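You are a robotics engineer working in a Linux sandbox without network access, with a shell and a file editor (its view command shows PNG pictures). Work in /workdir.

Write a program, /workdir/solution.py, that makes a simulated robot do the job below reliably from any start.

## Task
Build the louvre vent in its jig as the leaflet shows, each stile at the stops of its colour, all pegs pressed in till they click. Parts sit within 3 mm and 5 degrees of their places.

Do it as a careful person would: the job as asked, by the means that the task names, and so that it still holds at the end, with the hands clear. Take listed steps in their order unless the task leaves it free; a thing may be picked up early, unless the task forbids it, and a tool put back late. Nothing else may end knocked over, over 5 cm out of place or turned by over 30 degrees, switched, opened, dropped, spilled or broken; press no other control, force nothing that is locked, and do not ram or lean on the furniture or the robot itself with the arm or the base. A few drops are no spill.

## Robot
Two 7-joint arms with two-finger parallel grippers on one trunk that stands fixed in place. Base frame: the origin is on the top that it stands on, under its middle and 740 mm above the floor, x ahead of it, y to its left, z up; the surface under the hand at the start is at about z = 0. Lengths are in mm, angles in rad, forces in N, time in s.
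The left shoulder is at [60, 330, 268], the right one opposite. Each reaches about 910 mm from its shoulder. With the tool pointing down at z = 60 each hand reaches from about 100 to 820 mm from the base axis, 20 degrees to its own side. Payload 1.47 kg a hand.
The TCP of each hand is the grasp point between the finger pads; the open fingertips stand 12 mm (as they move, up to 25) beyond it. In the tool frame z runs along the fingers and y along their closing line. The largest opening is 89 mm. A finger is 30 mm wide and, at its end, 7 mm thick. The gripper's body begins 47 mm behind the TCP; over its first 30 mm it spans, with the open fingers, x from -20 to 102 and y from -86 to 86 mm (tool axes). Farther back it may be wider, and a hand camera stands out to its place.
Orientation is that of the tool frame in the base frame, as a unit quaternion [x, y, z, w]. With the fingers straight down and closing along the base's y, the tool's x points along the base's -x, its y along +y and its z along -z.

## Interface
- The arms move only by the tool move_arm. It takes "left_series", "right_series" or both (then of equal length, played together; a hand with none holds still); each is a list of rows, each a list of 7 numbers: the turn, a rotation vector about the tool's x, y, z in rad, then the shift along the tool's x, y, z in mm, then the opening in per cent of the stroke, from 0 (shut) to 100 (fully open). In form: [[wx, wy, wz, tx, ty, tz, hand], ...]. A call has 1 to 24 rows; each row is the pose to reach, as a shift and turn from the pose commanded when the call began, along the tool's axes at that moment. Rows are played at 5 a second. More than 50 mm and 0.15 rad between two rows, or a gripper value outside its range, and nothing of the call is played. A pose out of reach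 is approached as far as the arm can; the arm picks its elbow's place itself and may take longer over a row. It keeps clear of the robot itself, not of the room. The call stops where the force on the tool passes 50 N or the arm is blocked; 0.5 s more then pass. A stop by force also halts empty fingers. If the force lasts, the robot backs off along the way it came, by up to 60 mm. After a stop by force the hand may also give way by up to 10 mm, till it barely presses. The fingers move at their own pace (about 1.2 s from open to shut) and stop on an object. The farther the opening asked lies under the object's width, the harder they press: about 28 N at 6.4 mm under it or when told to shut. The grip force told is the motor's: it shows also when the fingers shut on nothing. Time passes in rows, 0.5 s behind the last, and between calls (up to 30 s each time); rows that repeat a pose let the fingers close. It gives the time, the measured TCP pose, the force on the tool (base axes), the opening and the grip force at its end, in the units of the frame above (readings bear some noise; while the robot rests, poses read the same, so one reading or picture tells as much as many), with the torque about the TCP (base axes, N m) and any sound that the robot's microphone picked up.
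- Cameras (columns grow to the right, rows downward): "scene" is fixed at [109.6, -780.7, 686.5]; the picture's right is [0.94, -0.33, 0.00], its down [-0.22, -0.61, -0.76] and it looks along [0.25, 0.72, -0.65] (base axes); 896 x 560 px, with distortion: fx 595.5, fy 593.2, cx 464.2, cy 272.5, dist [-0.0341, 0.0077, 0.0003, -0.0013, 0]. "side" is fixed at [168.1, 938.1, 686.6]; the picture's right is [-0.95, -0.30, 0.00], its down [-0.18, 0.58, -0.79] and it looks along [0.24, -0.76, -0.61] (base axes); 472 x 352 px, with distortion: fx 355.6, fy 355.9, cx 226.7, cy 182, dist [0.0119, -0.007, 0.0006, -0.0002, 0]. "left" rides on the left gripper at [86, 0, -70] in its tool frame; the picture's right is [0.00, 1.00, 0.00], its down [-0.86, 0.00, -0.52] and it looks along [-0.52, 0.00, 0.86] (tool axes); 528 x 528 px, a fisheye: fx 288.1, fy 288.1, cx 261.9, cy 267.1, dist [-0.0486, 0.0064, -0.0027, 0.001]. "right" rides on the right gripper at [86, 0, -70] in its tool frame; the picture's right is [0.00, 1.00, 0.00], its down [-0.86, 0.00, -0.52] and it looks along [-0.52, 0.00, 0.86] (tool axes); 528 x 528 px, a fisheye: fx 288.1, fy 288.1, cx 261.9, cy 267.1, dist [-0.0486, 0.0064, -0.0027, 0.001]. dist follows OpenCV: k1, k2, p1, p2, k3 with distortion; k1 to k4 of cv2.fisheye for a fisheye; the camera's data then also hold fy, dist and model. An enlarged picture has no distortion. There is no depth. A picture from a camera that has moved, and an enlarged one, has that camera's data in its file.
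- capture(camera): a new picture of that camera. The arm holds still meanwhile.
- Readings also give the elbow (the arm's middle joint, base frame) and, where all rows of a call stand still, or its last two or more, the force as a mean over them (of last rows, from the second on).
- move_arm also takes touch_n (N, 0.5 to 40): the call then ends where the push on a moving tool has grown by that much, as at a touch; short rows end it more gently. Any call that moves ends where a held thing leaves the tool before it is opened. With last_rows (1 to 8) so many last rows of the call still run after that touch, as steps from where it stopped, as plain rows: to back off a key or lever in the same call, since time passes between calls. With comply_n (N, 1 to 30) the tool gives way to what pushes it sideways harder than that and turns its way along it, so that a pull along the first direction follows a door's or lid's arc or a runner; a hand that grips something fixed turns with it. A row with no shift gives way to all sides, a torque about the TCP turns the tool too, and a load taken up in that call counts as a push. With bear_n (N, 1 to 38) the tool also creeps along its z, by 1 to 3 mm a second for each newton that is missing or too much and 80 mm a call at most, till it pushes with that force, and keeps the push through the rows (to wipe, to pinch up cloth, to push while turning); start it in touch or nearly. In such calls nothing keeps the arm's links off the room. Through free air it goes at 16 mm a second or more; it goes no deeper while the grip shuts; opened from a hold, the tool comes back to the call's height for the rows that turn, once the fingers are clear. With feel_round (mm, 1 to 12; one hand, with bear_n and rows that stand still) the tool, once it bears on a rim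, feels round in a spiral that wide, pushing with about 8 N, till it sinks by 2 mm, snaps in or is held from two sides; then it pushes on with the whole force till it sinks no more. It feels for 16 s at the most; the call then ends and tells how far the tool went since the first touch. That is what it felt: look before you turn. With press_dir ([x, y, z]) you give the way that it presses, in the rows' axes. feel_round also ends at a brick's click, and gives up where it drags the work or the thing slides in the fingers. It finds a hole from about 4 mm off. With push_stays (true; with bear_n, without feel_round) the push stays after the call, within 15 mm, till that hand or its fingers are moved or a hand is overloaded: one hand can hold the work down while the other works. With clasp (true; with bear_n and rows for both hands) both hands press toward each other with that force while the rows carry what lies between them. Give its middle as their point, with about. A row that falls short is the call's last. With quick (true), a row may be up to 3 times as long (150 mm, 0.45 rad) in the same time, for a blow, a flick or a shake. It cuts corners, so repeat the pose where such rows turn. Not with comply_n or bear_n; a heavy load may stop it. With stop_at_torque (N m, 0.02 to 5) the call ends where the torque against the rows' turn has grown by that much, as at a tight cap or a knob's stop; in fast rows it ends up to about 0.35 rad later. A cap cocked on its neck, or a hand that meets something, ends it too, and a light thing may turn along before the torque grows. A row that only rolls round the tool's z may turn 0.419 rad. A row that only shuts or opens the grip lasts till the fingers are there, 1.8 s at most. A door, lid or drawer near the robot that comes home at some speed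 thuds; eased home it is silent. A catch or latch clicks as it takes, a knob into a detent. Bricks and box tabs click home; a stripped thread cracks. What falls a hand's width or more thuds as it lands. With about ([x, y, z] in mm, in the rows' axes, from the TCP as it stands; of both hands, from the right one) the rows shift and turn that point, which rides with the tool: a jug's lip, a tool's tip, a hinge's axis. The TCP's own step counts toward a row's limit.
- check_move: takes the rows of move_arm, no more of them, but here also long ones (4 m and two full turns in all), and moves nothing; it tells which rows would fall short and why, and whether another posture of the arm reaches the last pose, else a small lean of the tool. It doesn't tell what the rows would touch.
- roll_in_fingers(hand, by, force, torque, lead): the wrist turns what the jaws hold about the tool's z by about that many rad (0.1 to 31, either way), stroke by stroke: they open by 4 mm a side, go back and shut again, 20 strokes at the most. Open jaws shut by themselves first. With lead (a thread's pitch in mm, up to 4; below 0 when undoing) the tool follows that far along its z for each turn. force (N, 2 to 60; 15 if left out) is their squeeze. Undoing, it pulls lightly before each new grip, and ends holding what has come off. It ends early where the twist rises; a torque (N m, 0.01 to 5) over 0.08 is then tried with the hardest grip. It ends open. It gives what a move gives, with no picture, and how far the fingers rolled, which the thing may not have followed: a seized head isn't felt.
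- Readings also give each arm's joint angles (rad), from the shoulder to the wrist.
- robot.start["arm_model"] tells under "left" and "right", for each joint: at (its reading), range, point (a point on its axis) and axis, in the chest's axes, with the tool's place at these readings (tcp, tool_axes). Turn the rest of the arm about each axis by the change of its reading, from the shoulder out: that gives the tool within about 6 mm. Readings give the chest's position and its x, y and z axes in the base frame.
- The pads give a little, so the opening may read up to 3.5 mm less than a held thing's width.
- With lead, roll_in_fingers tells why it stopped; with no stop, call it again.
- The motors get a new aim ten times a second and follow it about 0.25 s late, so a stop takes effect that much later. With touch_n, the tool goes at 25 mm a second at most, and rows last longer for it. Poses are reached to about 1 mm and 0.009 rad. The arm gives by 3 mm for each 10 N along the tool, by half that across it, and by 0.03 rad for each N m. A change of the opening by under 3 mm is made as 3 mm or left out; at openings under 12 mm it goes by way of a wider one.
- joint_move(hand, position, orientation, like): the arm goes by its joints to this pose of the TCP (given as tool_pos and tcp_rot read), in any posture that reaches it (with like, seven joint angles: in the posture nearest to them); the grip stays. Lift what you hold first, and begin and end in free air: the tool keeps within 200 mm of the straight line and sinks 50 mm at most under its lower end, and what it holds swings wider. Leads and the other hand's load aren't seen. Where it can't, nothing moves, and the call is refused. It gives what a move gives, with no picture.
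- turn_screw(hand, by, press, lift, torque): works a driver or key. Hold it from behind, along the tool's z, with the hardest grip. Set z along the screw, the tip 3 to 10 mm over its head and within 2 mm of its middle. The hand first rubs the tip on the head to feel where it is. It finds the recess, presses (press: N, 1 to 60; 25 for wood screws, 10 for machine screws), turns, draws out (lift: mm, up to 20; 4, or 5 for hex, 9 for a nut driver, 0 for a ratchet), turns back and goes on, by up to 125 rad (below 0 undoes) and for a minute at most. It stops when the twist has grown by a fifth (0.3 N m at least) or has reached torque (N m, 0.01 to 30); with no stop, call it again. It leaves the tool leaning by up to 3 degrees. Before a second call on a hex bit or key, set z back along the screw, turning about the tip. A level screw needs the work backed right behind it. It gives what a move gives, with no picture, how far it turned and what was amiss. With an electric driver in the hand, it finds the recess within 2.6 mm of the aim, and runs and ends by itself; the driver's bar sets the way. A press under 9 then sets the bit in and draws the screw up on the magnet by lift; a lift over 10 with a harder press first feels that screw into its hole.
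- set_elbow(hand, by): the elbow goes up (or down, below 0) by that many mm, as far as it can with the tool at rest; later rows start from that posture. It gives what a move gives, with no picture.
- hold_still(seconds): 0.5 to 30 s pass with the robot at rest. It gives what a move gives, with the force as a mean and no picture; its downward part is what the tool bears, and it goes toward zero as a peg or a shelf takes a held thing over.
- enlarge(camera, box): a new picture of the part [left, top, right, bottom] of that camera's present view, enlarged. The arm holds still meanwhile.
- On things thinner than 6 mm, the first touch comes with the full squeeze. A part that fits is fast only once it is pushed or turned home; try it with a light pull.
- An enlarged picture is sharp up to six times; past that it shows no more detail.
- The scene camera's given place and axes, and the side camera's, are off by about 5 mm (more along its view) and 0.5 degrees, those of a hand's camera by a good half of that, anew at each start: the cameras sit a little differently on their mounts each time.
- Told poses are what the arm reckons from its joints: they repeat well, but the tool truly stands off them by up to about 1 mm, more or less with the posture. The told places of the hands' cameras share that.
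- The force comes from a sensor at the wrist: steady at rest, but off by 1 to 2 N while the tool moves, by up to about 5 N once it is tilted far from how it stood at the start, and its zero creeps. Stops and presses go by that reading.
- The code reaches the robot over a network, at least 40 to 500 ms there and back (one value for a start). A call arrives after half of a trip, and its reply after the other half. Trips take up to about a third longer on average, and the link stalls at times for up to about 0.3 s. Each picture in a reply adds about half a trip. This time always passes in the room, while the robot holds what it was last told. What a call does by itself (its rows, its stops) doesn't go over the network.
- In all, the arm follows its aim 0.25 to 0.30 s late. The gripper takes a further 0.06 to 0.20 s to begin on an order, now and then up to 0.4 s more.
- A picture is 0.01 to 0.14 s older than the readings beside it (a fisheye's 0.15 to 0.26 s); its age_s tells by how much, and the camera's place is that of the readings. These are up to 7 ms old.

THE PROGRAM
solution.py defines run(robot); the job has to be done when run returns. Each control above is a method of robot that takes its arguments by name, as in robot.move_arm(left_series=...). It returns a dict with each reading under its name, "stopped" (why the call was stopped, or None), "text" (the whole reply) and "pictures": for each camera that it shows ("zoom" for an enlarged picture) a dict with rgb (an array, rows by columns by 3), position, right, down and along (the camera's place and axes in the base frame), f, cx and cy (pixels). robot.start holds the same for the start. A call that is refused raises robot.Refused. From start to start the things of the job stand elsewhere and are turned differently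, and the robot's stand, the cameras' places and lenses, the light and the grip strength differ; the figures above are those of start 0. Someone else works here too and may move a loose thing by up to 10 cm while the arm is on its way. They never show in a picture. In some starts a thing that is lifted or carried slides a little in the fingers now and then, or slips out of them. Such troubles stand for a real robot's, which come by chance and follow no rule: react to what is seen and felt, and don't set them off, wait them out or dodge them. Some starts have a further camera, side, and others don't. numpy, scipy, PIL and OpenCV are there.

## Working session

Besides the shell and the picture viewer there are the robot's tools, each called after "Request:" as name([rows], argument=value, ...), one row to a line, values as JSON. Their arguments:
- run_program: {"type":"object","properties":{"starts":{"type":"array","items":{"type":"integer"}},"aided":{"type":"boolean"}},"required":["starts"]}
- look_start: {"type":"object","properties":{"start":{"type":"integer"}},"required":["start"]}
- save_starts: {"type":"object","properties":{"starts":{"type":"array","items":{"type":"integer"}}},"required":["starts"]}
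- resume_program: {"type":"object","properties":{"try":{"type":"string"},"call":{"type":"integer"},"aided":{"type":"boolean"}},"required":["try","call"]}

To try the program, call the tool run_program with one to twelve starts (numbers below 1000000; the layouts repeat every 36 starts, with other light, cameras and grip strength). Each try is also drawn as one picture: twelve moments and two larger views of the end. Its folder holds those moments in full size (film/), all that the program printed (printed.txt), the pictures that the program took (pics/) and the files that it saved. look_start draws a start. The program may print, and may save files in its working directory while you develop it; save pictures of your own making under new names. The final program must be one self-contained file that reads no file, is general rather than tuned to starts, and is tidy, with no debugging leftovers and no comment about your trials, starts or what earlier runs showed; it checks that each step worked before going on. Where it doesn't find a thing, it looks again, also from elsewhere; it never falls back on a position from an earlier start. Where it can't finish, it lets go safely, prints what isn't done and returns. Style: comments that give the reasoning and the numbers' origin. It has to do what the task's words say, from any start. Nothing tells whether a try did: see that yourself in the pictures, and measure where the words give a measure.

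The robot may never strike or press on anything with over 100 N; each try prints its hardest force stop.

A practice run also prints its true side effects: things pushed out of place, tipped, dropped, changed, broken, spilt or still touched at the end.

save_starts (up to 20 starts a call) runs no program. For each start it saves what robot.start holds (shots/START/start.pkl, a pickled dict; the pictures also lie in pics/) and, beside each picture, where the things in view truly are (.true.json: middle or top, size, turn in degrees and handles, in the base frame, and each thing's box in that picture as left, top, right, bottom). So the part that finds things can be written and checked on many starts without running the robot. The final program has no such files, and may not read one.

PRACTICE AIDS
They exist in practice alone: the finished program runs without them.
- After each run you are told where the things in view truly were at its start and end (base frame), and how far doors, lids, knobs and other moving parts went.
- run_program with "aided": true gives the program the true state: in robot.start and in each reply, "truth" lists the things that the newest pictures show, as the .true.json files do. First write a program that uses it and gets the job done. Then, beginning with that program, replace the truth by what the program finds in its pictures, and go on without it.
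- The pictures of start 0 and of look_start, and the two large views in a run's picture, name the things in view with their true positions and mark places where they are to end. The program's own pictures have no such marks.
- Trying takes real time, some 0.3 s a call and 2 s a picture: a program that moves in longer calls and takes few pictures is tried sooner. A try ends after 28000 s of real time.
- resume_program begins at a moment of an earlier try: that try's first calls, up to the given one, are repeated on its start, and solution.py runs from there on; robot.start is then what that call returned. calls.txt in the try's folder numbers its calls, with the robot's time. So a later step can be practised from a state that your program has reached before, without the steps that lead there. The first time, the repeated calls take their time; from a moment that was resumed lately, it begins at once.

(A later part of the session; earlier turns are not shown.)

```bash
cd /workdir && sed -n 435,456p runs/045_start21/calls.txt | tr '\n' ';'; echo; grep -n "===== 1[1-6]" -A14 runs/046_start21/notes.txt | grep -v true-est | cut -d- -f2- | cut -c1-150 | sed -n 1,75p; ls runs/046_start21/*.pkl | tail -6
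```

```text
435 615.0 s enlarge;436 617.1 s move_arm;437 620.1 s move_arm;438 621.1 s move_arm;439 622.8 s move_arm;440 624.2 s move_arm;441 624.8 s check_move;442 625.2 s check_move;443 626.0 s check_move;444 628.4 s move_arm;445 630.0 s move_arm;446 631.2 s move_arm;447 631.5 s enlarge;448 635.8 s move_arm;449 636.1 s enlarge;450 637.9 s move_arm;451 639.3 s move_arm;452 640.4 s check_move;453 643.6 s move_arm;454 646.2 s move_arm;455 648.2 s move_arm;456 648.5 s enlarge;
143:[354] ===== 11 rail 436s
[365] take <[-180.    0.    0.] [ 0.  -0.  51.7]> (np.float64(30.0), np.float64(44.0), np.float64(0.0), 0)
[370] confirm rail right 0.90 <[-0.  -0.4 -0.2] [ 0.6 -0.3  0.6]>
[372] confirm rail right 0.89 <[ 0.   0.2 -0. ] [-0.1 -0.2 -0.3]>
[378] held 0.81 <[ 0.5  0.1 -0.3] [ 0.5 -1.  -0. ]>
[380] in <[-0.  -0.1 -0.1] [ 1.  -0.2 -0.8]> [-0.5 -0.4  2.5]
[385] inspect rail 0.89 <[0.3 0.  0. ] [ 0.9 -0.4 -1.1]> 1.63
154:[385] ===== 12 rail 484s
[387] take <[  0. 180.   0.] [-0.   0.  51.7]> (np.float64(30.0), np.float64(44.0), np.float64(0.0), 0)
[392] confirm rail right 0.91 <[ 0.1  0.1 -0.1] [-0.7 -0.2  0.5]>
[394] confirm rail right 0.88 <[-0.1 -0.1 -0. ] [ 0.1  0.3 -0.2]>
[402] held 0.79 <[-0.4 -0.3 -0.4] [ 0.1  0.9 -0.2]>
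[404] in <[-0.1 -0.1  0.1] [ 0.5  0.4 -0.7]> [-0.1 -0.4  2.4]
[409] inspect rail 0.86 <[-0.1 -0.4 -0. ] [-0.2 -0.  -1.5]> 2.23
165:[409] ===== 13 corner peg 522s
[413] still rail 0.87 <[ 0.  0. -0.] [ 0.9  0.2 -0. ]> <[0.3 0.  0. ] [ 0.9 -0.4 -1.1]>
[423] take <[-127.3  127.3    0. ] [-0.  -0.  67.9]> (np.float64(10.0), np.float64(20.0), 0, 0)
[428] confirm corner peg left 0.46 <[-0.3 -0.  -0. ] [ 0.   0.2 -0.9]>
[430] confirm corner peg left 0.71 <[-2.4 -0.  -0. ] [ 0.1 -1.  -0.5]>
[437] held 0.68 <[ 3.5 -0.2 -0. ] [-0.9  0.4  2.4]>
[437] holder 0.81 <[ 0.  -0.  -0.2] [ 0.2 -0.2 -0. ]>
[439] in 41.07 <[ 0.2 -0.   0.2] [  0.3  -0.  -28.1]> [-0.8  2.2  4. ] [-0.21  0.5   0.  ]
174:[443] ===== 14 corner peg 575s
[445] take <[-127.3  127.3    0. ] [-0.  -0.  67.9]> (np.float64(10.0), np.float64(20.0), 0, 0)
[450] confirm corner peg left 0.54 <[ 0.9 -0.1  0. ] [-0.4  1.1 -1.6]>
[452] confirm corner peg left 0.58 <[-0.2  0.1  0. ] [ 0.5  0.  -0.2]>
[459] held 0.73 <[-2.5 -0.7  0. ] [-0.5  1.4 -2.2]>
[459] holder 0.72 <[-0.   0.   0.1] [-0.5 -0.  -0.1]>
[461] in 45.00 <[-0.2  0.1  0.2] [ 0.2 -1.2 -4.7]> [0.2 1.1 0.4] [-0.3   0.14  0.  ]
[464] in 45.00 <[ 0.2 -0.2 -0.4] [  0.6   3.2 -30.3]> [-0.2  1.2 -0.2] [-1.46  2.43 -4.72]
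186:[468] ===== 15 corner peg 625s
[473] still rail 0.75 <[ 0.  -0.  -0.1] [ 1.4 -0.1 -0. ]> <[  0.6  -0.2 180. ] [ 0.2  0.  -1.5]>
[475] take <[-127.3  127.3    0. ] [-0.  -0.  67.9]> (np.float64(10.0), np.float64(20.0), 0, 0)
[479] confirm corner peg left 0.46 <[-0.  -0.1  0.1] [-0.2  0.4 -1. ]>
[481] confirm corner peg left 0.46 <[-0.2  0.   0. ] [0.3 0.2 0.2]>
[487] held 0.67 <[-0.  -0.9  0. ] [-0.2  0.5  0. ]>
[487] holder 0.79 <[ 0.  -0.   0.2] [-0.5 -0.2  0.1]>
[489] in 42.62 <[-0.1 -0.3 -0.1] [  0.6   0.2 -26.6]> [ 0.5  1.5 -2.8] [-0.05  0.18  0.  ]
199:[493] ===== 16 corner peg 666s
[495] take <[-127.3  127.3    0. ] [-0.  -0.  67.9]> (np.float64(10.0), np.float64(20.0), 0, 0)
[500] confirm corner peg left 0.46 <[ 0.2 -0.1  0. ] [-0.3  1.  -1.1]>
[502] confirm corner peg left 0.73 <[-2.5  0.1  0. ] [ 0.4 -1.5  0.2]>
[508] held 0.64 <[ 2.6 -0.6 -0. ] [-0.4  1.5  1. ]>
[508] holder 0.82 <[-0.   0.   0.5] [1.4 0.2 0.2]>
[510] in 41.38 <[ 0.1 -0.1  0. ] [  0.5  -0.2 -24.3]> [ 0.7  0.9 -2.4] [ 0.03 -0.1   0.  ]
[514] !! end 17 corner peg 715s cpu 63s
runs/046_start21/state12_385.pkl
runs/046_start21/state13_409.pkl
runs/046_start21/state14_443.pkl
runs/046_start21/state15_468.pkl
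runs/046_start21/state16_493.pkl
runs/046_start21/state17_514.pkl
```

```bash
cd /workdir && ls && wc -l src/*.py && diff -rq src src_045; cat src/g_steps.py
```

```text
build.py
dev
final_045.py
mont.py
pics
runs
shots
solution.py
src
src_016
src_018
src_027
src_030
src_033
src_037
src_040
src_043
src_045
start0
stats.py
    98 src/a_head.py
   341 src/b0_shape.py
   181 src/c_vision.py
   142 src/d_find.py
   243 src/e_arm.py
   621 src/f_bench.py
   860 src/g_steps.py
    12 src/h_run.py
  2498 total

# ---------------------------------------------------------------------------------------------
# Grips: the tool's pose in a thing's frame. The fingers always close along the thing's y.
# ---------------------------------------------------------------------------------------------

# With sink, the hand feels that much further down, for what the peg lies on.
Grip = namedtuple("Grip", "tool width opening cost sink", defaults=[0])
SLAT_ASIDE = 50.0       # a slat's end is as pale as lit wood, so it is looked at this far out, over the bench
SHALLOW = 37.5          # a slat held by its width is let go this short, or a finger would meet the next slat


def fingers_at(point, yaw, lean, width):
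    """The tool that closes square to yaw, leans toward yaw, and has its fingertips' lowest edge
    level with the point. Both ways round: with the camera behind and in front."""
    ends = shift(*point) @ turn(EZ, yaw) @ shift(z=15 * abs(np.sin(lean))) @ turn(EY, lean)
    return [ends @ flip @ DOWN @ shift(z=-fingertip(width)) for flip in (np.eye(4), HALF_TURN)]


def bar_grips(shape, face, depths=(1,)):
    """Onto one face of a long part and across it: by its middle, or off it and leaning where room
    is short. depths are shares of the depth that the fingertips should have below that face."""
    top = pose(shape.middle, np.array([EX, np.cross(face, EX), face]).T)
    _, width, height = np.ptp(apply(inv(top), shape.body(1e4)), axis=0)
    # That depth, the play round the part when the fingers open, and how far from its middle it can be held.
    depth, play, furthest = {RED_STILE: (22, 14, 60), BLUE_STILE: (22, 14, 60), RAIL: (13, 14, 45),
                             BEAD: (10.2, 14, 75), SLAT: (20, 8.5, 40)}[shape]
    if face[2] < 0.5:       # so little that the lower finger clears the bench when the part is tipped
        depth, play, furthest = (6.4, 12, 66) if shape is SLAT and face[1] else (9, 14, furthest)
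    back = 12 * (width < 10)        # so that the camera looks along a slat's top edge, not at its end face
    grips = []
    for along, lean, spare, share in itertools.product(
            np.linspace(-furthest, furthest, 5), (0, -0.25, 0.25), (play, 5), depths):
        cost = abs(along) / 30 + abs(lean) * 8 + 3 * (spare < play) + 6 * (1 - share)
        grips += [Grip(top @ tool @ shift(-back), width, width + spare, cost)
                  for tool in fingers_at((along, 0, height / 2 - share * depth), 0, lean, width)]
    return grips


def standing_grips(peg):
    """From above, by the top of a peg that stands in a hole."""
    level = peg.shape.length - 11
    return [Grip(tool, peg.shape.width, peg.shape.width + 10, abs(lean) * 8)
            for yaw, lean in itertools.product(np.arange(6) * np.pi / 6, (0, -0.25, 0.25))
            for tool in fingers_at((0, 0, level), yaw, lean, peg.shape.width)]


def free_length(grip, gap):
    """How deep a held peg can go into its hole before a finger lands beside it."""
    return apply(grip, finger_corners(gap))[:, 2].min()


def lying_grips(peg):
    """Across a lying peg and leaning toward its top, so that a leaning hand can stand it up.
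    The fingertips' edge crosses its axis 10 mm from its top; the rest is free to go in."""
    point, axis = apply(peg.place, (peg.shape.length - 10) * EZ), peg.place[:3, 2]
    yaw, level, width = np.arctan2(axis[1], axis[0]), peg.shape.lowest(peg.place) + 1.5, peg.shape.width
    grips = []
    for lean, spare in itertools.product((0.97, 0.85, 0.72, 0.6), (10, 5)):
        # The fingertips' lowest corner is at level, and the crossing that far up along their edge.
        up = min((point[2] - level) / np.sin(lean), 30)
        middle = flat(*point[:2], level, yaw) @ shift((up - 15) * np.cos(lean))
        tool = inv(peg.place) @ fingers_at(middle[:3, 3], yaw, lean, width)[0]
        short = max(0, PEG_DEPTH[peg.shape] - 9 - free_length(tool, width))     # of the hole's tight part
        grips.append(Grip(tool, width, width + spare, abs(0.85 - lean) * 4 + (spare < 10) + short))
    return grips


def fitting_grips(thing):
    """The grips with which a part can go into its seat."""
    if isinstance(thing.shape, Peg):
        return standing_grips(thing) if thing.standing else lying_grips(thing)
    for face in thing.faces[:1]:
        if thing.shape is SLAT:     # held by its edge, its end toward the camera has to stay in the picture
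            return [grip._replace(cost=grip.cost + 4 * (face[2] and abs(apply(grip.tool, CAMERA_AT)[0]) > 80))
                    for grip in bar_grips(SLAT, face) if face[1] or inv(grip.tool)[0, 3] < 35]
        if face[2] > 0:
            return bar_grips(thing.shape, face)
    return []


def rescue_grips(thing):
    """Grips that only move a lying peg. It may touch a wall; then the very edges of the pads
    have to do: across its thick end, across its shaft alone, or on its two ends. Under
    something tall the hand leans, or it rolls round the peg until one finger is at the bench."""
    peg, level = thing.shape, thing.shape.lowest(thing.place) + 1.2
    bearing, heights = np.arctan2(*thing.place[1::-1, 2]), np.linspace(0, peg.length, 40)
    holds = [(peg.length - 7 + along, 0, 0, peg.width, abs(along) / 8) for along in (0, -12, 12)]
    holds += [(along, 0, 0, 2 * peg.profile[1, 1], 2) for along in (16, 8, 0, -5)]
    holds += [(peg.length / 2, aside, np.pi / 2, peg.length, 4 + abs(aside) / 8) for aside in (0, -9, 9, -13, 13)]
    slants = [(0, 0), (-0.3, 0), (0.3, 0), (-0.55, 0), (0.55, 0), (0, -0.3), (0, 0.3)]
    grips = []
    for (along, aside, across, width, cost), (lean, roll), (askew, spare, extra) in itertools.product(
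            holds, slants, ((0, 10, 0), (0, 5, 1), (0.45, 11, 3), (-0.45, 11, 3))):
        if across and (askew or roll or lean and peg is BUTTON_PEG):
            continue        # pads that come askew turn a peg by its sides, but squeeze it out by its ends
        point = flat(*apply(thing.place, along * EZ), bearing + across + askew) @ shift(aside) @ turn(EX, roll)
        tools = [point @ tool for tool in fingers_at((0, 0, 0), 0, lean, width)]
        drop = (apply(tools[0], finger_corners(width + spare * bool(roll)))[:, 2].min() - level) / np.cos(roll)
        tools = [inv(thing.place) @ pose(-drop * point[:3, 2]) @ tool for tool in tools]
        sides = np.outer(np.interp(heights, *peg.profile.T), unit(np.cross(EZ, tools[0][:3, 2])))
        x, y, z = apply(inv(tools[0]), np.vstack([np.outer(heights, EZ) + a * sides for a in (-1, 1)])).T
        between = y[(np.abs(x) < 14) & (z < fingertip(width) - 1)]      # of its outline, as the hand comes to it
        if (len(between) > 7 and width - 1.5 < np.ptp(between) < width + spare - 2
                and distances(apply(inv(tools[0]), peg.skin), hand_boxes(width + spare)).min() > 1):
            grips += [Grip(tool, width, width + spare, cost + extra + 4 * abs(lean) + 8 * abs(roll), 2)
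                      for tool in tools]
    return grips


def bearing_grips(thing, way):
    """The shut fingertips on top of a thing, to draw it this way. They bear with their lowest edge,
    since a slanting face would push it off. On a button they rather take the shaft: its head may tumble."""
    shape, axis = thing.shape, thing.place[:3, :3] @ thing.shape.axis
    spots, turns, rolls = [(along, thing.top - thing.middle[2], k) for k, along in enumerate((0, -35, 35))], (0,), (0,)
    if isinstance(shape, Peg):
        spots = [(along, np.interp(shape.length / 2 + along, *shape.profile.T), cost)
                 for along, cost in ((0, 0), (10, 3))]
        turns = (0, np.pi / 2)
        if abs(unit(way) @ axis) < 0.5:     # only to roll a peg may they bear on its flank
            rolls = (0, -0.3, 0.3, -0.55, 0.55)
    grips = []
    for (along, top, cost), across, roll, lean, flip in itertools.product(
            spots, turns, rolls, (0, -0.25, 0.25, -0.5, 0.5), (np.eye(4), HALF_TURN)):
        edge = flat(*thing.middle + along * axis, np.arctan2(axis[1], axis[0])) @ turn(EX, roll) @ shift(z=top)
        ends = edge @ turn(EY, lean) @ shift(-np.copysign(7 if across else 15, lean))
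        tool = ends @ turn(EZ, across) @ flip @ DOWN @ shift(z=-fingertip(0))
        if (apply(tool, finger_corners(0))[:, 2].min() > shape.lowest(thing.place) + 2.5
                and distances(apply(inv(tool) @ thing.place, shape.skin), hand_boxes(1)).min() > -1):
            grips.append(Grip(inv(thing.place) @ tool, 0, 0, cost + 6 * abs(lean) + 8 * abs(roll)))
    return grips


def plainest(grips):
    return [grip for grip in grips if grip.cost == min(other.cost for other in grips)]


def face_of(tool):
    """The face of a long part that a grip comes onto."""
    k = 1 + np.abs(tool[1:3, 2]).argmax()
    return -np.eye(3)[k] * np.sign(tool[k, 2])


def pressing_grips(peg):
    """The shut fingertips on a peg's top."""
    return [Grip(tool @ shift(z=15 * abs(np.tan(lean))), 0, 0, abs(lean) * 16)
            for yaw, lean in itertools.product(np.arange(6) * np.pi / 6, (0, -0.2, 0.2, -0.28, 0.28))
            for tool in fingers_at((0, 0, peg.shape.length), yaw, lean, 0)]


def squared(measured, planned):
    """The grip once the pads have shut: they centre a thing and turn it parallel to themselves."""
    closing = planned[:3, 1]
    position = measured[:3, 3] + closing * (closing @ (planned[:3, 3] - measured[:3, 3]))
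    return pose(position) @ turn(np.cross(measured[:3, 1], closing)) @ pose(rotation=measured[:3, :3])


def turns_of(shape, seat):
    """All the poses in which a part fills its seat."""
    count = 12 if isinstance(shape, Peg) else 2 if shape.symmetric else 1
    poses = [seat @ turn(EZ, 2 * np.pi * k / count) for k in range(count)]
    return poses + [place @ turn(EY, np.pi) for place in poses if shape is SLAT]


def swung(place, step):
    """A bead's pose, and the same swung about either of its holes."""
    return [place] + [place @ shift(x) @ turn(EZ, k * step) @ shift(-x)
                      for k in (1, -1, 2, -2) for x in (-BUTTON_Y, BUTTON_Y)]


def tipped(shape, place, face):
    """The pose in which to let go of a thing that is held by this face, so that it comes to rest at place.

    If that face has to end at the side, the thing is stood on its far lower edge, just past its
    balance, and topples.
    """
    face = place[:3, :3] @ face
    if isinstance(shape, Peg) or face[2] > 0.5:
        return place
    corners = apply(place, shape.body(1e4))
    pivot = corners[np.argmin(corners @ (face + EZ))]
    lever = apply(place, shape.middle) - pivot
    angle = min(np.arctan2(lever @ face, lever[2]) - 0.15, 0.8)
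    return pose(pivot) @ turn(np.cross(face, EZ), angle) @ pose(-pivot) @ place


class Job(Bench):
    def __init__(self, robot):
        super().__init__(robot)
        self.lost = []              # things that went missing, each with the poses it may be in
        self.seat = np.eye(4)       # where the part of the present step is to go
        self.choice = None          # the arm and the grip that were last planned,
        self.failed = Counter()     # and how often each such choice has failed in the present step
        self.dead_ends = []         # places from which no hand could bring the present part to its seat

    # ----- Taking

    def awkward(self, arm, tool, gap, thing):
        strain = arm.strain(tool)
        room = self.room(tool, gap, thing) if strain < np.inf else 0
        return strain + max(0, 5 - room) if room > 0.5 else np.inf

    def seat_for(self, arm, thing, grip, width, seats):
        """Of the seats, the one that this arm serves best with this grip; None if there is none.
        Where they are not mere turns of one seat, they come in the order of their merit."""
        costs = [self.awkward(arm, seat @ grip, width + 6, thing) + k / (100 if apart(seat, seats[0]) < 1 else 8)
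                 for k, seat in enumerate(seats)]
        for k in np.argsort(costs)[:3]:
            tool = seats[k] @ grip
            hover = shift(z=15) @ tool @ shift(SLAT_ASIDE * (thing.shape is SLAT), 0, -70)
            if costs[k] < np.inf and arm.reaches([hover, shift(z=-6) @ tool]):
                return seats[k]
        return None

    def plan(self, thing, grips, seats, relay=False):
        """An arm, a grip with which it can take the thing, and one of the seats that it can
        then bring it to. None if there are none."""
        arms = self.both if relay else self.arms
        for arm in arms:
            if arm.wound:       # or it would seem to reach less than it can
                self.freshen(arm)
        options = []
        for arm, (k, grip) in itertools.product(arms, enumerate(grips)):
            failures = 3 * self.failed[arm, k] + sum(n for (other, _), n in self.failed.items() if other is arm)
            cost = grip.cost + failures + (arm is not self.active) + 2 * (arm not in self.arms)
            bound = cost + arm.strain(thing.place @ grip.tool) + min(arm.strain(seat @ grip.tool) for seat in seats)
            options.append((bound, len(options), cost, arm, k))
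        # Room is slow to reckon, so it is added only for options that could still be the best.
        checked = []
        for bound, order, cost, arm, k in sorted(options) + [(np.inf, 0, 0, None, 0)]:
            while checked and min(checked)[0] <= bound:
                checked.sort()
                self.choice = best_arm, best = checked.pop(0)[2:]
                self.use(best_arm)
                tool = thing.place @ grips[best].tool
                if best_arm.reaches([tool @ shift(z=-70), tool]):
                    seat = self.seat_for(best_arm, thing, grips[best].tool, grips[best].width, seats)
                    if seat is not None:
                        return best_arm, grips[best], seat
            if bound == np.inf:
                return None
            cost += self.awkward(arm, thing.place @ grips[k].tool, grips[k].opening, thing)
            if cost < np.inf:
                cost += min(self.awkward(arm, seat @ grips[k].tool, grips[k].width + 6, thing) for seat in seats)
            if cost < np.inf:
                checked.append((cost, order, arm, k))

    def lose(self, thing, *hints):
        """Forget where a thing is. It will be looked for before the next part is taken."""
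        rises = (-14, -4) if isinstance(thing.shape, Peg) else range(0, 41, 8) if thing.shape is SLAT else (0, 8)
        self.things.remove(thing)
        self.lost.append((thing, [*hints, *(self.seat @ shift(z=rise) for rise in rises)]))

    def find_lost(self):
        while self.lost:
            self.find_again(*self.lost.pop())

    def approach(self, thing, arm, grip):
< truncated lines 288-622 >
...teps], **how)

        for tries in range(3):
            short = 46.5 + tries        # the upper lip is met at 45 mm from the seat, and that may be what stopped it
            entry = [(-1.5, 2.3, 50.5, 0.05), (1.5, 2.3, 50.5, 0.05), (1.5, 2.3, short, 0), (0.3, 2.3, short, 0)]
            if arm.width < 20:      # half way to the next mouths, with its lowest edge at the stiles' tops
                between = mouth @ shift(y=GROOVE_PITCH / 2) @ turn(EX, np.pi / 4) @ shift(0, 3.7, 21.7)
                self.feel_depth(arm, between @ spin)
            into = self.hold_over(arm, seat @ shift(-1.5, 2.3, 68) @ spin, doubt=tries > 0) @ seat
            held = spin @ arm.grip
            follow([(-1.5, 2.3, 68, 0), (-1.5, 2.3, 61, 0.05)])
            # In the mouths it hangs free. An end that stands on a stile pushes back with 3 N and more.
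            hanging = arm.force
            entered = (follow(np.repeat(entry, 2, axis=0), stride=4, touch_n=14)
                       and np.linalg.norm(arm.force - hanging) < 2.7)
            note("in", to_six(inv(into) @ arm.tool @ inv(held)), arm.force, entered)
            if entered and (arm.width < 20 or follow([(0, -2, 46.5, 0)] * 3 + [(0, -2, 41, 0), (0, -0.5, SHALLOW, 0)],
                                                     stride=4, touch_n=20)):
                break
            follow([(0, 2.3, 68, 0)], stride=8)
        else:
            raise Trouble("the slat does not go into its grooves")
        if arm.width < 20:
            # Opened by twice 2.3 mm, the lower pad lines up with the lower wall, and bears the slat.
            arm.load = None
            arm.set_gap(12.6)
            arm.move(into @ shift(0.3, 2.3, 18) @ held, stride=4, touch_n=6)
            arm.move(into @ shift(0.3, 1, 46) @ held, opening=15, stride=12)
        else:
            self.let_go(arm)
        slat.place = seat
        arm = self.push_home(slat)
        if self.inspect(arm, slat, seat) > 8:       # what was felt may have been something else
            self.lose(slat)
            self.find_lost()
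            slat = next((slat for slat in self.all(SLAT, False) if apart(slat.place, seat) < 9
                         and abs(slat.place[:3, 1] @ seat[:3, 1]) > 0.98), None)
            if slat is None:
                raise Gone("the slat is not in its grooves")
        slat.place, slat.fixed, slat.views = seat, True, []     # the grooves place it better than a picture does

    def feel_depth(self, arm, place):
        """A slat slides in the fingers, and the camera cannot tell how deep. So it is stood on both
        stiles, which also levels it. It slants by 45 degrees there."""
        tool = place @ arm.grip
        self.travel(arm, shift(z=16) @ tool)
        for force in (10, 18):
            touched = not arm.move(shift(z=-12) @ tool, stride=2.5, touch_n=force)
            rise = arm.tool[2, 3] - tool[2, 3]
            note("depth", rise * 2 ** 0.5, touched, arm.force)
            arm.move(shift(z=rise + 12) @ tool, stride=6)
            if rise < 2.5:      # or it may still stand on one end only
                break
        if not touched:
            raise Trouble("the slat is not in the fingers as it was")
        arm.grip = shift(z=rise * 2 ** 0.5) @ arm.grip

    def push_home(self, slat):
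        """Feel for a slat's upper edge with the shut fingertips, and push it home if it hangs.
        Returns the arm that did so."""
        grips = [Grip(tool, 0, 0, 0) for tool in fingers_at((0, 0, 22), 0, 0, 0)]
        choice = self.plan(slat, grips, [slat.place])
        if choice:
            arm, home = choice[0], slat.place @ choice[1].tool
            self.travel(arm, home @ shift(z=-55))       # beyond it, even if it has not slid down at all
            arm.set_gap(0)
            touched = not arm.move(home @ shift(z=5), stride=5, touch_n=3)
            note("touch", to_six(inv(home) @ arm.tool), arm.force)
            if touched and (inv(home) @ arm.tool)[2, 3] < -3:
                arm.move(home @ shift(z=5), stride=3, touch_n=10)
                note("push", to_six(inv(home) @ arm.tool), arm.force)
            short = -(inv(home) @ arm.tool)[2, 3]
            arm.move(home @ shift(z=-35), stride=12)
        if not choice or not touched or short > 3:
            self.lose(slat)
            raise Gone("the slat is not fully in its grooves")
        return arm

    def put_rail(self, side):
        """Tipped, so that one shoulder drops between the stiles and then guides the other."""
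        out = 1.5 * side
        way = [shift(x, y * out, z) @ turn(EY, tip) for x, y, z, tip in (
            (-4, 1, 40, 0.08), (-4, 1, 32, 0.08), (-4, 1, 21, 0.08), (2, 1, 21, 0.08), (2, 1, 16, 0.02),
            (1, 0.5, 10, 0), (0, 0, 4, 0), (0, 0, -2.5, 0))]
        return self.lay_in(RAIL, shift(0, RAIL_Y * side, PLATE), *way)

    def put_bead(self, stile):
        seat = flat(*stile.place[:2, 3], FRAME_TOP, yaw_of(stile.place))
        return self.lay_in(BEAD, seat, shift(z=10), shift(z=5), shift(z=-1.5))

    def put_peg(self, shape, stile, mouth):
        """Push a peg through its holder and into the tight part of the stile's hole, which lies
        straight under mouth. Let go any higher, it would rattle there and might jump out."""
        holder = self.put_bead(stile) if shape is BUTTON_PEG else self.put_rail(np.sign(mouth[1, 3]))
        arm, turned = self.fetch(shape, mouth @ shift(z=-10))
        peg, clicks = arm.load, arm.clicks
        upper = min((pose(hole, turned[:3, :3]) for hole in apply(holder.place, holder.shape.holes)),
                    key=lambda hole: apart(hole, mouth))

        def sunk():
            return -(inv(hole) @ arm.tool @ inv(arm.grip))[2, 3]

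        def dab(spot, height, stride):
            """Rubbed over the wood, the tip would swivel in the fingers. So it only comes straight down."""
            arm.move(pose((*spot[:2, 3], height), spot[:3, :3]) @ arm.grip)
            arm.move(spot @ shift(z=-min(free + 1, PEG_DEPTH[shape] - 6)) @ arm.grip, stride=stride, touch_n=6)
            note("in", free, to_six(inv(hole) @ arm.tool @ inv(arm.grip)), arm.force, (spot - hole)[:3, 3])

        def feel_for(level, limit, offsets):
            """Try round about while the tip stands at this level. Returns the hole as it was felt:
            the camera errs along its line of sight, and the wood's true height tells how far."""
            error, felt = np.inf, hole
            for offset in offsets:
                if level - 5 < sunk() < limit:
                    error = min(error, sunk() - level)
                    felt = pose(offset + error * ray / -ray[2]) @ hole
                    arm.move(shift(z=2.5) @ arm.tool)
                    dab(felt, hole[2, 3] - sunk(), 1.5)
            return felt

        for again in range(3):
            hole = self.hold_over(arm, upper @ shift(z=8), holder) @ upper
            if not again:       # a search may drag the holder along, but the stile's hole stays
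                lower = (hole + mouth - upper)[:3, 3]
            below = (lower - hole[:3, 3]) * (1, 1, 0)
            ray, free = hole[:3, 3] - apply(arm.tool, CAMERA_AT), free_length(arm.grip, arm.gap)
            enough = min(PEG_THROUGH[shape] + 2, free - 1.5)
            # The tip's bevel finds a hole from 1.3 to 1.7 mm off. So the first try lies between the
            # two holes, and the others lie about that far apart.
            ring = [np.zeros(3)] + [apply(turn(EZ, k * np.pi / 3), 1.8 * unit(ray * (1, 1, 0)))
                                    for k in (0, 3, 1, 4, 2, 5)]
            swing = [far * holder.place[:3, 1] for far in (0, 1.8, -1.8, 3.6, -3.6)]
            pinned = shape is BUTTON_PEG and any(holder.holds(other) for other in self.all(shape, True))
            dab(pose(unit(below) * min(0.7, np.linalg.norm(below) / 2)) @ hole, hole[2, 3] + 3, 3)
            hole = feel_for(0, 5, ring)
            # The last try brings the holder back to where it lay.
            feel_for(PEG_THROUGH[shape], enough, [below + offset for offset in (swing if pinned else ring)] + ring[:1])
            if sunk() >= enough:
                break
            arm.move(shift(z=8 + sunk()) @ arm.tool, stride=8)
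        else:
            raise Trouble(f"the {shape.name} does not go into its hole")
        depth = sunk()
        arm.move(arm.tool)      # takes the push off
        self.let_go(arm)
        peg.place = turned @ shift(z=10 - depth)
        peg.fixed, peg.clicked = True, arm.clicks > clicks
        show(self.look_at(arm, peg), [peg], "freed")

    def ease_in(self, peg):
        """Take a peg whose tip stands beside the lower hole, and feel round for that hole."""
        choice = self.plan(peg, standing_grips(peg), [peg.place])
        if choice is None:
            raise Trouble(f"no hand can grip the {peg.shape.name}")
        arm, grip, _ = choice
        self.grasp(peg, arm, grip)
        clicks = arm.clicks
        arm.move(*[arm.aimed] * 3, bear_n=12, feel_round=3)
        note("eased", arm.force, arm.clicks - clicks)
        self.let_go(arm)
        peg.clicked = arm.clicks > clicks

    def press_peg(self, shape, stile, mouth):
        """Press a peg with the shut fingertips until it clicks."""
        seat, self.seat = mouth @ shift(z=-PEG_DEPTH[shape]), mouth @ shift(z=-10)
        peg = next((peg for peg in self.all(shape, True) if apart(peg.place, seat) < 30), None)
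        if peg and self.failed.total() % 3 == 2 and peg.place[2, 3] - seat[2, 3] > 12:
            peg.fixed = False       # easing has not brought it into the tight part: it is put anew
        if not (peg and peg.fixed):
            self.put_peg(shape, stile, mouth)
            peg = min(self.all(shape, True), key=lambda peg: apart(peg.place, seat))
        elif self.failed:
            self.ease_in(peg)
        if peg.clicked:
            return
        choice = self.plan(peg, pressing_grips(peg), [seat])
        if choice is None:
            raise Trouble(f"no hand can press the {shape.name}")
        arm, grip, _ = choice
        home = shift(z=seat[2, 3] - peg.place[2, 3]) @ peg.place @ grip.tool
        clicks = arm.clicks
        self.travel(arm, shift(z=26) @ home, 0)
        arm.move(shift(z=-3) @ home, stride=5, touch_n=3)
        note("touch", to_six(inv(home) @ arm.tool), arm.force)
        proud = arm.tool[2, 3] - home[2, 3]
        for force in (22, 30, 38):      # in steps: the more is missing, the harder the peg comes home
            # A peg that stands beside the stile's hole is 14 mm proud or more. A push would only throw it out.
            if arm.clicks == clicks and -2 < proud < 13.6 + self.failed.total() / 3:
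                arm.move(*[arm.aimed] * 10, bear_n=force, comply_n=1)
                note("press", to_six(inv(home) @ arm.tool), arm.force, arm.clicks - clicks)
                proud = arm.tool[2, 3] - home[2, 3]
        arm.move(shift(z=28) @ home)
        peg.place, peg.clicked = shift(z=max(proud, 0) + seat[2, 3] - peg.place[2, 3]) @ peg.place, arm.clicks > clicks
        if proud < -2 and not peg.clicked:
            self.lose(peg)
            raise Gone(f"the {shape.name} is not in its hole")
        if not peg.clicked:
            raise Trouble(f"the {shape.name} did not click")

    # ----- The job

    def attempt(self, name, step):
        """Try a step until it works. What has failed is shunned in the next try."""
        self.failed.clear()
        self.dead_ends.clear()
        fresh = True
        for _ in range(10):
            try:
                self.unload()
                for arm in self.arms:
                    if arm.wound or not fresh:
                        self.freshen(arm)
                fresh = True
                return step()
            except Gone as trouble:
                print(f"{name}: {trouble}")
            except (Trouble, self.both[0].robot.Refused) as trouble:
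                print(f"{name}: {trouble}")
                self.failed[self.choice or (None, 0)] += 1
                fresh = self.failed.total() % 2
        raise Stuck("it failed ten times")

    def find_parts(self):
        """All of the kit, before any of it is touched: each part is also in the way of the others."""
        self.survey([RED_STILE, BLUE_STILE, RAIL], (0, -300), 380, 6)
        self.survey([SLAT, BLOCK, BEAD], (-40, 330), 360, 6)
        slats = self.all(SLAT)
        if slats:       # they stand in one row, 120 mm long; what lies far from it only looks like a slat
            row = max(([other for other in slats if apart(other.place, slat.place) < 135] for slat in slats), key=len)
            self.things = [thing for thing in self.things if thing.shape not in (RACK, SLAT)] + row
            middle = np.mean([slat.middle[:2] for slat in row], 0)
            self.things.append(Thing(RACK, flat(*middle, 0, yaw_of(row[0].place)), True))
        self.search_block()
        self.survey([BUTTON_PEG], self.all(BLOCK)[0].middle if self.all(BLOCK) else (0, 300), 300, 5)

    def steps(self):
        """The leaflet's steps in their order, each with its name."""
        yield "find the jig", self.find_jig
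        yield "calibrate the cameras", self.calibrate_arms
        yield "find the leaflet", self.find_leaflet
        yield "find the parts", self.find_parts
        for shape in (RED_STILE, BLUE_STILE):
            yield shape.name, functools.partial(self.put_stile, shape)
        for k in range(-2, 3):
            yield f"slat {k + 3}", functools.partial(self.put_slat, k)
        for side in (-1, 1):
            yield "rail", functools.partial(self.put_rail, side)
        stiles = self.all(RED_STILE) + self.all(BLUE_STILE)
        for step, x, stile in itertools.product((self.put_peg, self.press_peg), (RAIL_Y, -RAIL_Y), stiles):
            yield "corner peg", functools.partial(step, CORNER_PEG, stile, pose(apply(stile.place, (x, 0, 40))))
        for stile in stiles:
            yield "cover bead", functools.partial(self.put_bead, stile)
        # A button peg holds by its last millimetres only, so each is pressed before the next is fetched.
        for stile, x, step in itertools.product(stiles, (-BUTTON_Y, BUTTON_Y), (self.put_peg, self.press_peg)):
            yield "button peg", functools.partial(step, BUTTON_PEG, stile, pose(apply(stile.place, (x, 0, 52))))

    def finish(self):
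        """Leave nothing in the fingers, and take the hands out of the way."""
        failures = (Trouble, Stuck, self.both[0].robot.Refused)
        with contextlib.suppress(*failures):
            self.unload()
        for arm in self.both:
            with contextlib.suppress(*failures):
                if arm.load:        # no free place was found for it: it is set down where it is
                    arm.move(shift(z=-arm.tool[2, 3]) @ arm.aimed, stride=5, touch_n=4)
                    self.let_go(arm)
            arm.load = None
            with contextlib.suppress(*failures):
                self.park(arm)
```

```bash
cd /workdir && cat src/h_run.py && cat build.py && cat dev/wrap.py
```

```text
def run(robot):
    job = Job(robot)
    try:
        for name, step in job.steps():
            job.attempt(name, step)
        print("The vent is built.")
    except Stuck as trouble:
        print(f"Not done: '{name}' and all steps after it, because {trouble}.")
    finally:
        job.finish()
import sys,glob,base64,zlib,re
# build.py [last=N] [state=path] | final
a=dict(x.split('=') if '=' in x else (x,1) for x in sys.argv[1:])
src=''.join(open(f).read() for f in sorted(glob.glob('/workdir/src/*.py')))
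if 'final' in a:
    src=re.sub(r'^ *(note|show)\(.*\n','',src,flags=re.M)
else:
    st=base64.b64encode(zlib.compress(open(glob.glob(a['state'])[0],'rb').read())).decode() if 'state' in a else ''
    if st: print(glob.glob(a['state']))
    src+=f"\nDROP={a.get('drop',0)}\nSEED={a.get('seed',0)}\nDROPS={a.get('drops','').split(',')}\nSTATE={st!r}\nLAST={a.get('last',99)}\nSKIP={[s for s in a.get('skip','').split(',') if s]}\n"+open('/workdir/dev/wrap.py').read()
compile(src,'solution.py','exec')
open('/workdir/solution.py','w').write(src)

# ======== development wrapper ========
import pickle, base64, time, traceback, zlib
np.set_printoptions(precision=2, suppress=True, linewidth=220)
DEV = dict(n=0, shown=0)
def fmt(a):
    if isinstance(a, (float, np.floating)): return f"{a:.2f}"
    if isinstance(a, np.ndarray) and a.shape == (6,): return f"<{np.degrees(a[:3]).round(1)} {a[3:].round(1)}>"
    return str(a).replace("\n", " / ")
NOTES = open("notes.txt", "w"); TRUTH = open("truth.txt", "w")
import builtins
def note(*args): builtins.print(f"[{DEV['n']}]", *map(fmt, args), file=NOTES, flush=True)
def print(*args, file=None, **kw):
    if file: return builtins.print(*args, file=file, **kw)
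    note("!!", *args); builtins.print(f"[{DEV['n']}]", *args)
def show(view, things, tag):
    s = 2 if view.rgb.shape[0] < 600 else 1
    im = cv2.resize(view.rgb.astype(np.uint8), None, fx=s, fy=s, interpolation=cv2.INTER_CUBIC)
    for k, t in enumerate(things):
        _, px, *_ = drawn_edges(view, t.shape, t.place, things[0].solids(0.5) if k else ())
        for u in px: cv2.circle(im, tuple(np.round(((u + 0.5) * s - 0.5) * 16).astype(int)), 14, (0, 255, 0) if k == 0 else (0, 200, 255), -1, cv2.LINE_AA, 4)
    DEV['shown'] += 1
    if DEV.get('truth') and tag != 'found':
        o = DEV['job'].active.origin; m = apply(o, things[0].middle)
        c = [t for t in DEV['truth'] if things[0].shape.name.split()[-1] in t['name'] and 'centre' in t]
        if c:
            t = min(c, key=lambda t: np.linalg.norm(t['centre'] - m)); np.linalg.norm(t['centre'] - m) < 25 and note("      true-est", tag, ((t['centre'] - m) @ o[:3, :3]).round(1))
    cv2.imwrite(f"o{DEV['n']:04d}_{tag}{DEV['shown'] if tag == 'found' else ''}.jpg", im[..., ::-1])
class Logged:
    def __init__(self, robot):
        self.r, self.start, self.Refused = robot, robot.start, robot.Refused
        self.log = open("log.txt", "w")
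    def __getattr__(self, name):
        def call(**kw):
            DEV['n'] += 1
            t = time.time()
            try: r = getattr(self.r, name)(**kw)
            except self.Refused as e:
                print(DEV['n'], name, "REFUSED", e, file=self.log, flush=True); note("REFUSED", name, e); raise
            side = next((k[:-7] for k in kw if k.endswith("_series")), kw.get("hand"))
            out = [DEV['n'], name, side, {k: (len(v) if k.endswith("_series") else v) for k, v in kw.items()}, f"{time.time() - t:.1f}s"]
            if side and side + "_tool_pos" in r:
                out += [r['clock']] + [np.array(r[f"{side}_{k}"]) for k in ("tool_pos", "force", "finger_gap", "joint angles")] + [r['stopped']]
                extra = {k: v for k, v in r.items() if k not in self.start and k != 'truth' and 'joints allow' not in k}
                if extra: out.append(extra)
            elif name == "check_move": out.append(r['text'][:200])
            if r.get('truth'): DEV['truth'] = r['truth']; print(DEV['n'], [(t['name'], list(t['centre'])) for t in r['truth'] if 'centre' in t], file=TRUTH, flush=True)
            print(*out, file=self.log, flush=True)
            return r
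        return call
SHAPES = {s.name: s for s in globals().copy().values() if isinstance(s, Shape)}
def dump(job, k):
    st = dict(k=k, n=DEV['n'], active=job.active and job.active.side, things=[(t.shape.name, {a: b for a, b in vars(t).items() if a not in ('shape', 'views')}) for t in job.things],
              arms=[{a: b for a, b in vars(arm).items() if a not in ('robot', 'first_view', 'load')} for arm in job.both], back=job.back, working=[a.side for a in job.arms],
              first=[{a: b for a, b in job.both[0].robot.start['pictures'][s].items() if a != 'rgb'} for s in ('right', 'left')],
              start={a: b for a, b in job.both[0].robot.start.items() if a not in ('pictures', 'text', 'truth')})
    if job.lost: st['lost'] = [(t.shape.name, t.place, h) for t, h in job.lost]
    DEV['k'] = k
    pickle.dump(st, open(f"{'lost' if job.lost else 'state'}{k:02d}_{DEV['n']}.pkl", "wb"))
_fetch = Job.fetch
def fetch(self, shape, seat):
    if self.lost: dump(self, DEV['k'])
    return _fetch(self, shape, seat)
Job.fetch = fetch
_sweep = Arm.sweep
def sweep(self, *poses, opening=None):
    if self.load and DEV.get('drop') is not None:
        path = self.between([self.aimed, *poses], 40, 0.12); k = max(1, int(DEV.pop('drop') * (len(path) - 2)))
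        if k > 8: _sweep(self, *path[:k - 8])
        part = path[max(0, k - 8):k + 2]; rows = self.rows(part)
        for row in rows[self.side + '_series'][-3:]: row[6] = (self.width + 12) / FULL_GAP * 100
        self.read(self.robot.move_arm(**rows)); self.aim, self.trust = self.told, 0
        note("DROPPED", self.load.shape.name, to_six(self.tool @ inv(self.grip)))
        self.move(self.aimed, opening=0)
    return _sweep(self, *poses, opening=opening)
Arm.sweep = sweep
def run(robot):
    robot = Logged(robot); first = 0; real = robot.start
    if STATE:
        st = pickle.loads(zlib.decompress(base64.b64decode(STATE)))
        robot.start = dict(st['start'], text='', pictures={s: dict(p, rgb=np.zeros((528, 528, 3), np.uint8) + 60) for s, p in zip(('right', 'left'), st['first'])})
    job = DEV['job'] = Job(robot)
    if STATE:
        first, DEV['n'] = st['k'], st['n']
        job.back, job.arms = st['back'], [a for a in job.both if a.side in st['working']]
        for arm, d in zip(job.both, st['arms']):
            vars(arm).update(d)
            if arm.side == st['active']: job.active = arm
        for name, d in st['things']:
            t = Thing(SHAPES[name], None); vars(t).update(d); job.things.append(t)
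        if 'lost' in st:
            job.lost = [(Thing(SHAPES[name], place), hints) for name, place, hints in st['lost']]
            for arm in job.both:
                arm.read(real); arm.aim, arm.trust, arm.opening = arm.told, 0, arm.gap
    t0 = time.time()
    try:
        for k, (name, step) in enumerate(job.steps()):
            if k < first or any(s in name for s in SKIP): continue
            dump(job, k)
            if k >= LAST: break
            note("=====", k, name, f"{time.time() - t0:.0f}s")
            rng = np.random.default_rng([k, SEED, int(abs(robot.start['left_tool_pos'][0]) * 10)])
            DEV['drop'] = rng.uniform(0.05, 0.95) if rng.random() < DROP and any(s in name for s in DROPS) else None
            (job.attempt(name, step) if hasattr(job, 'attempt') else step())
        else:
            dump(job, k + 1); note("===== ALL DONE")
    except Exception:
        print(traceback.format_exc()[-500:])
    if hasattr(job, 'finish') and LAST > 50: job.finish()
    print("end", k, name, f"{time.time() - t0:.0f}s", f"cpu {time.process_time():.0f}s")
```

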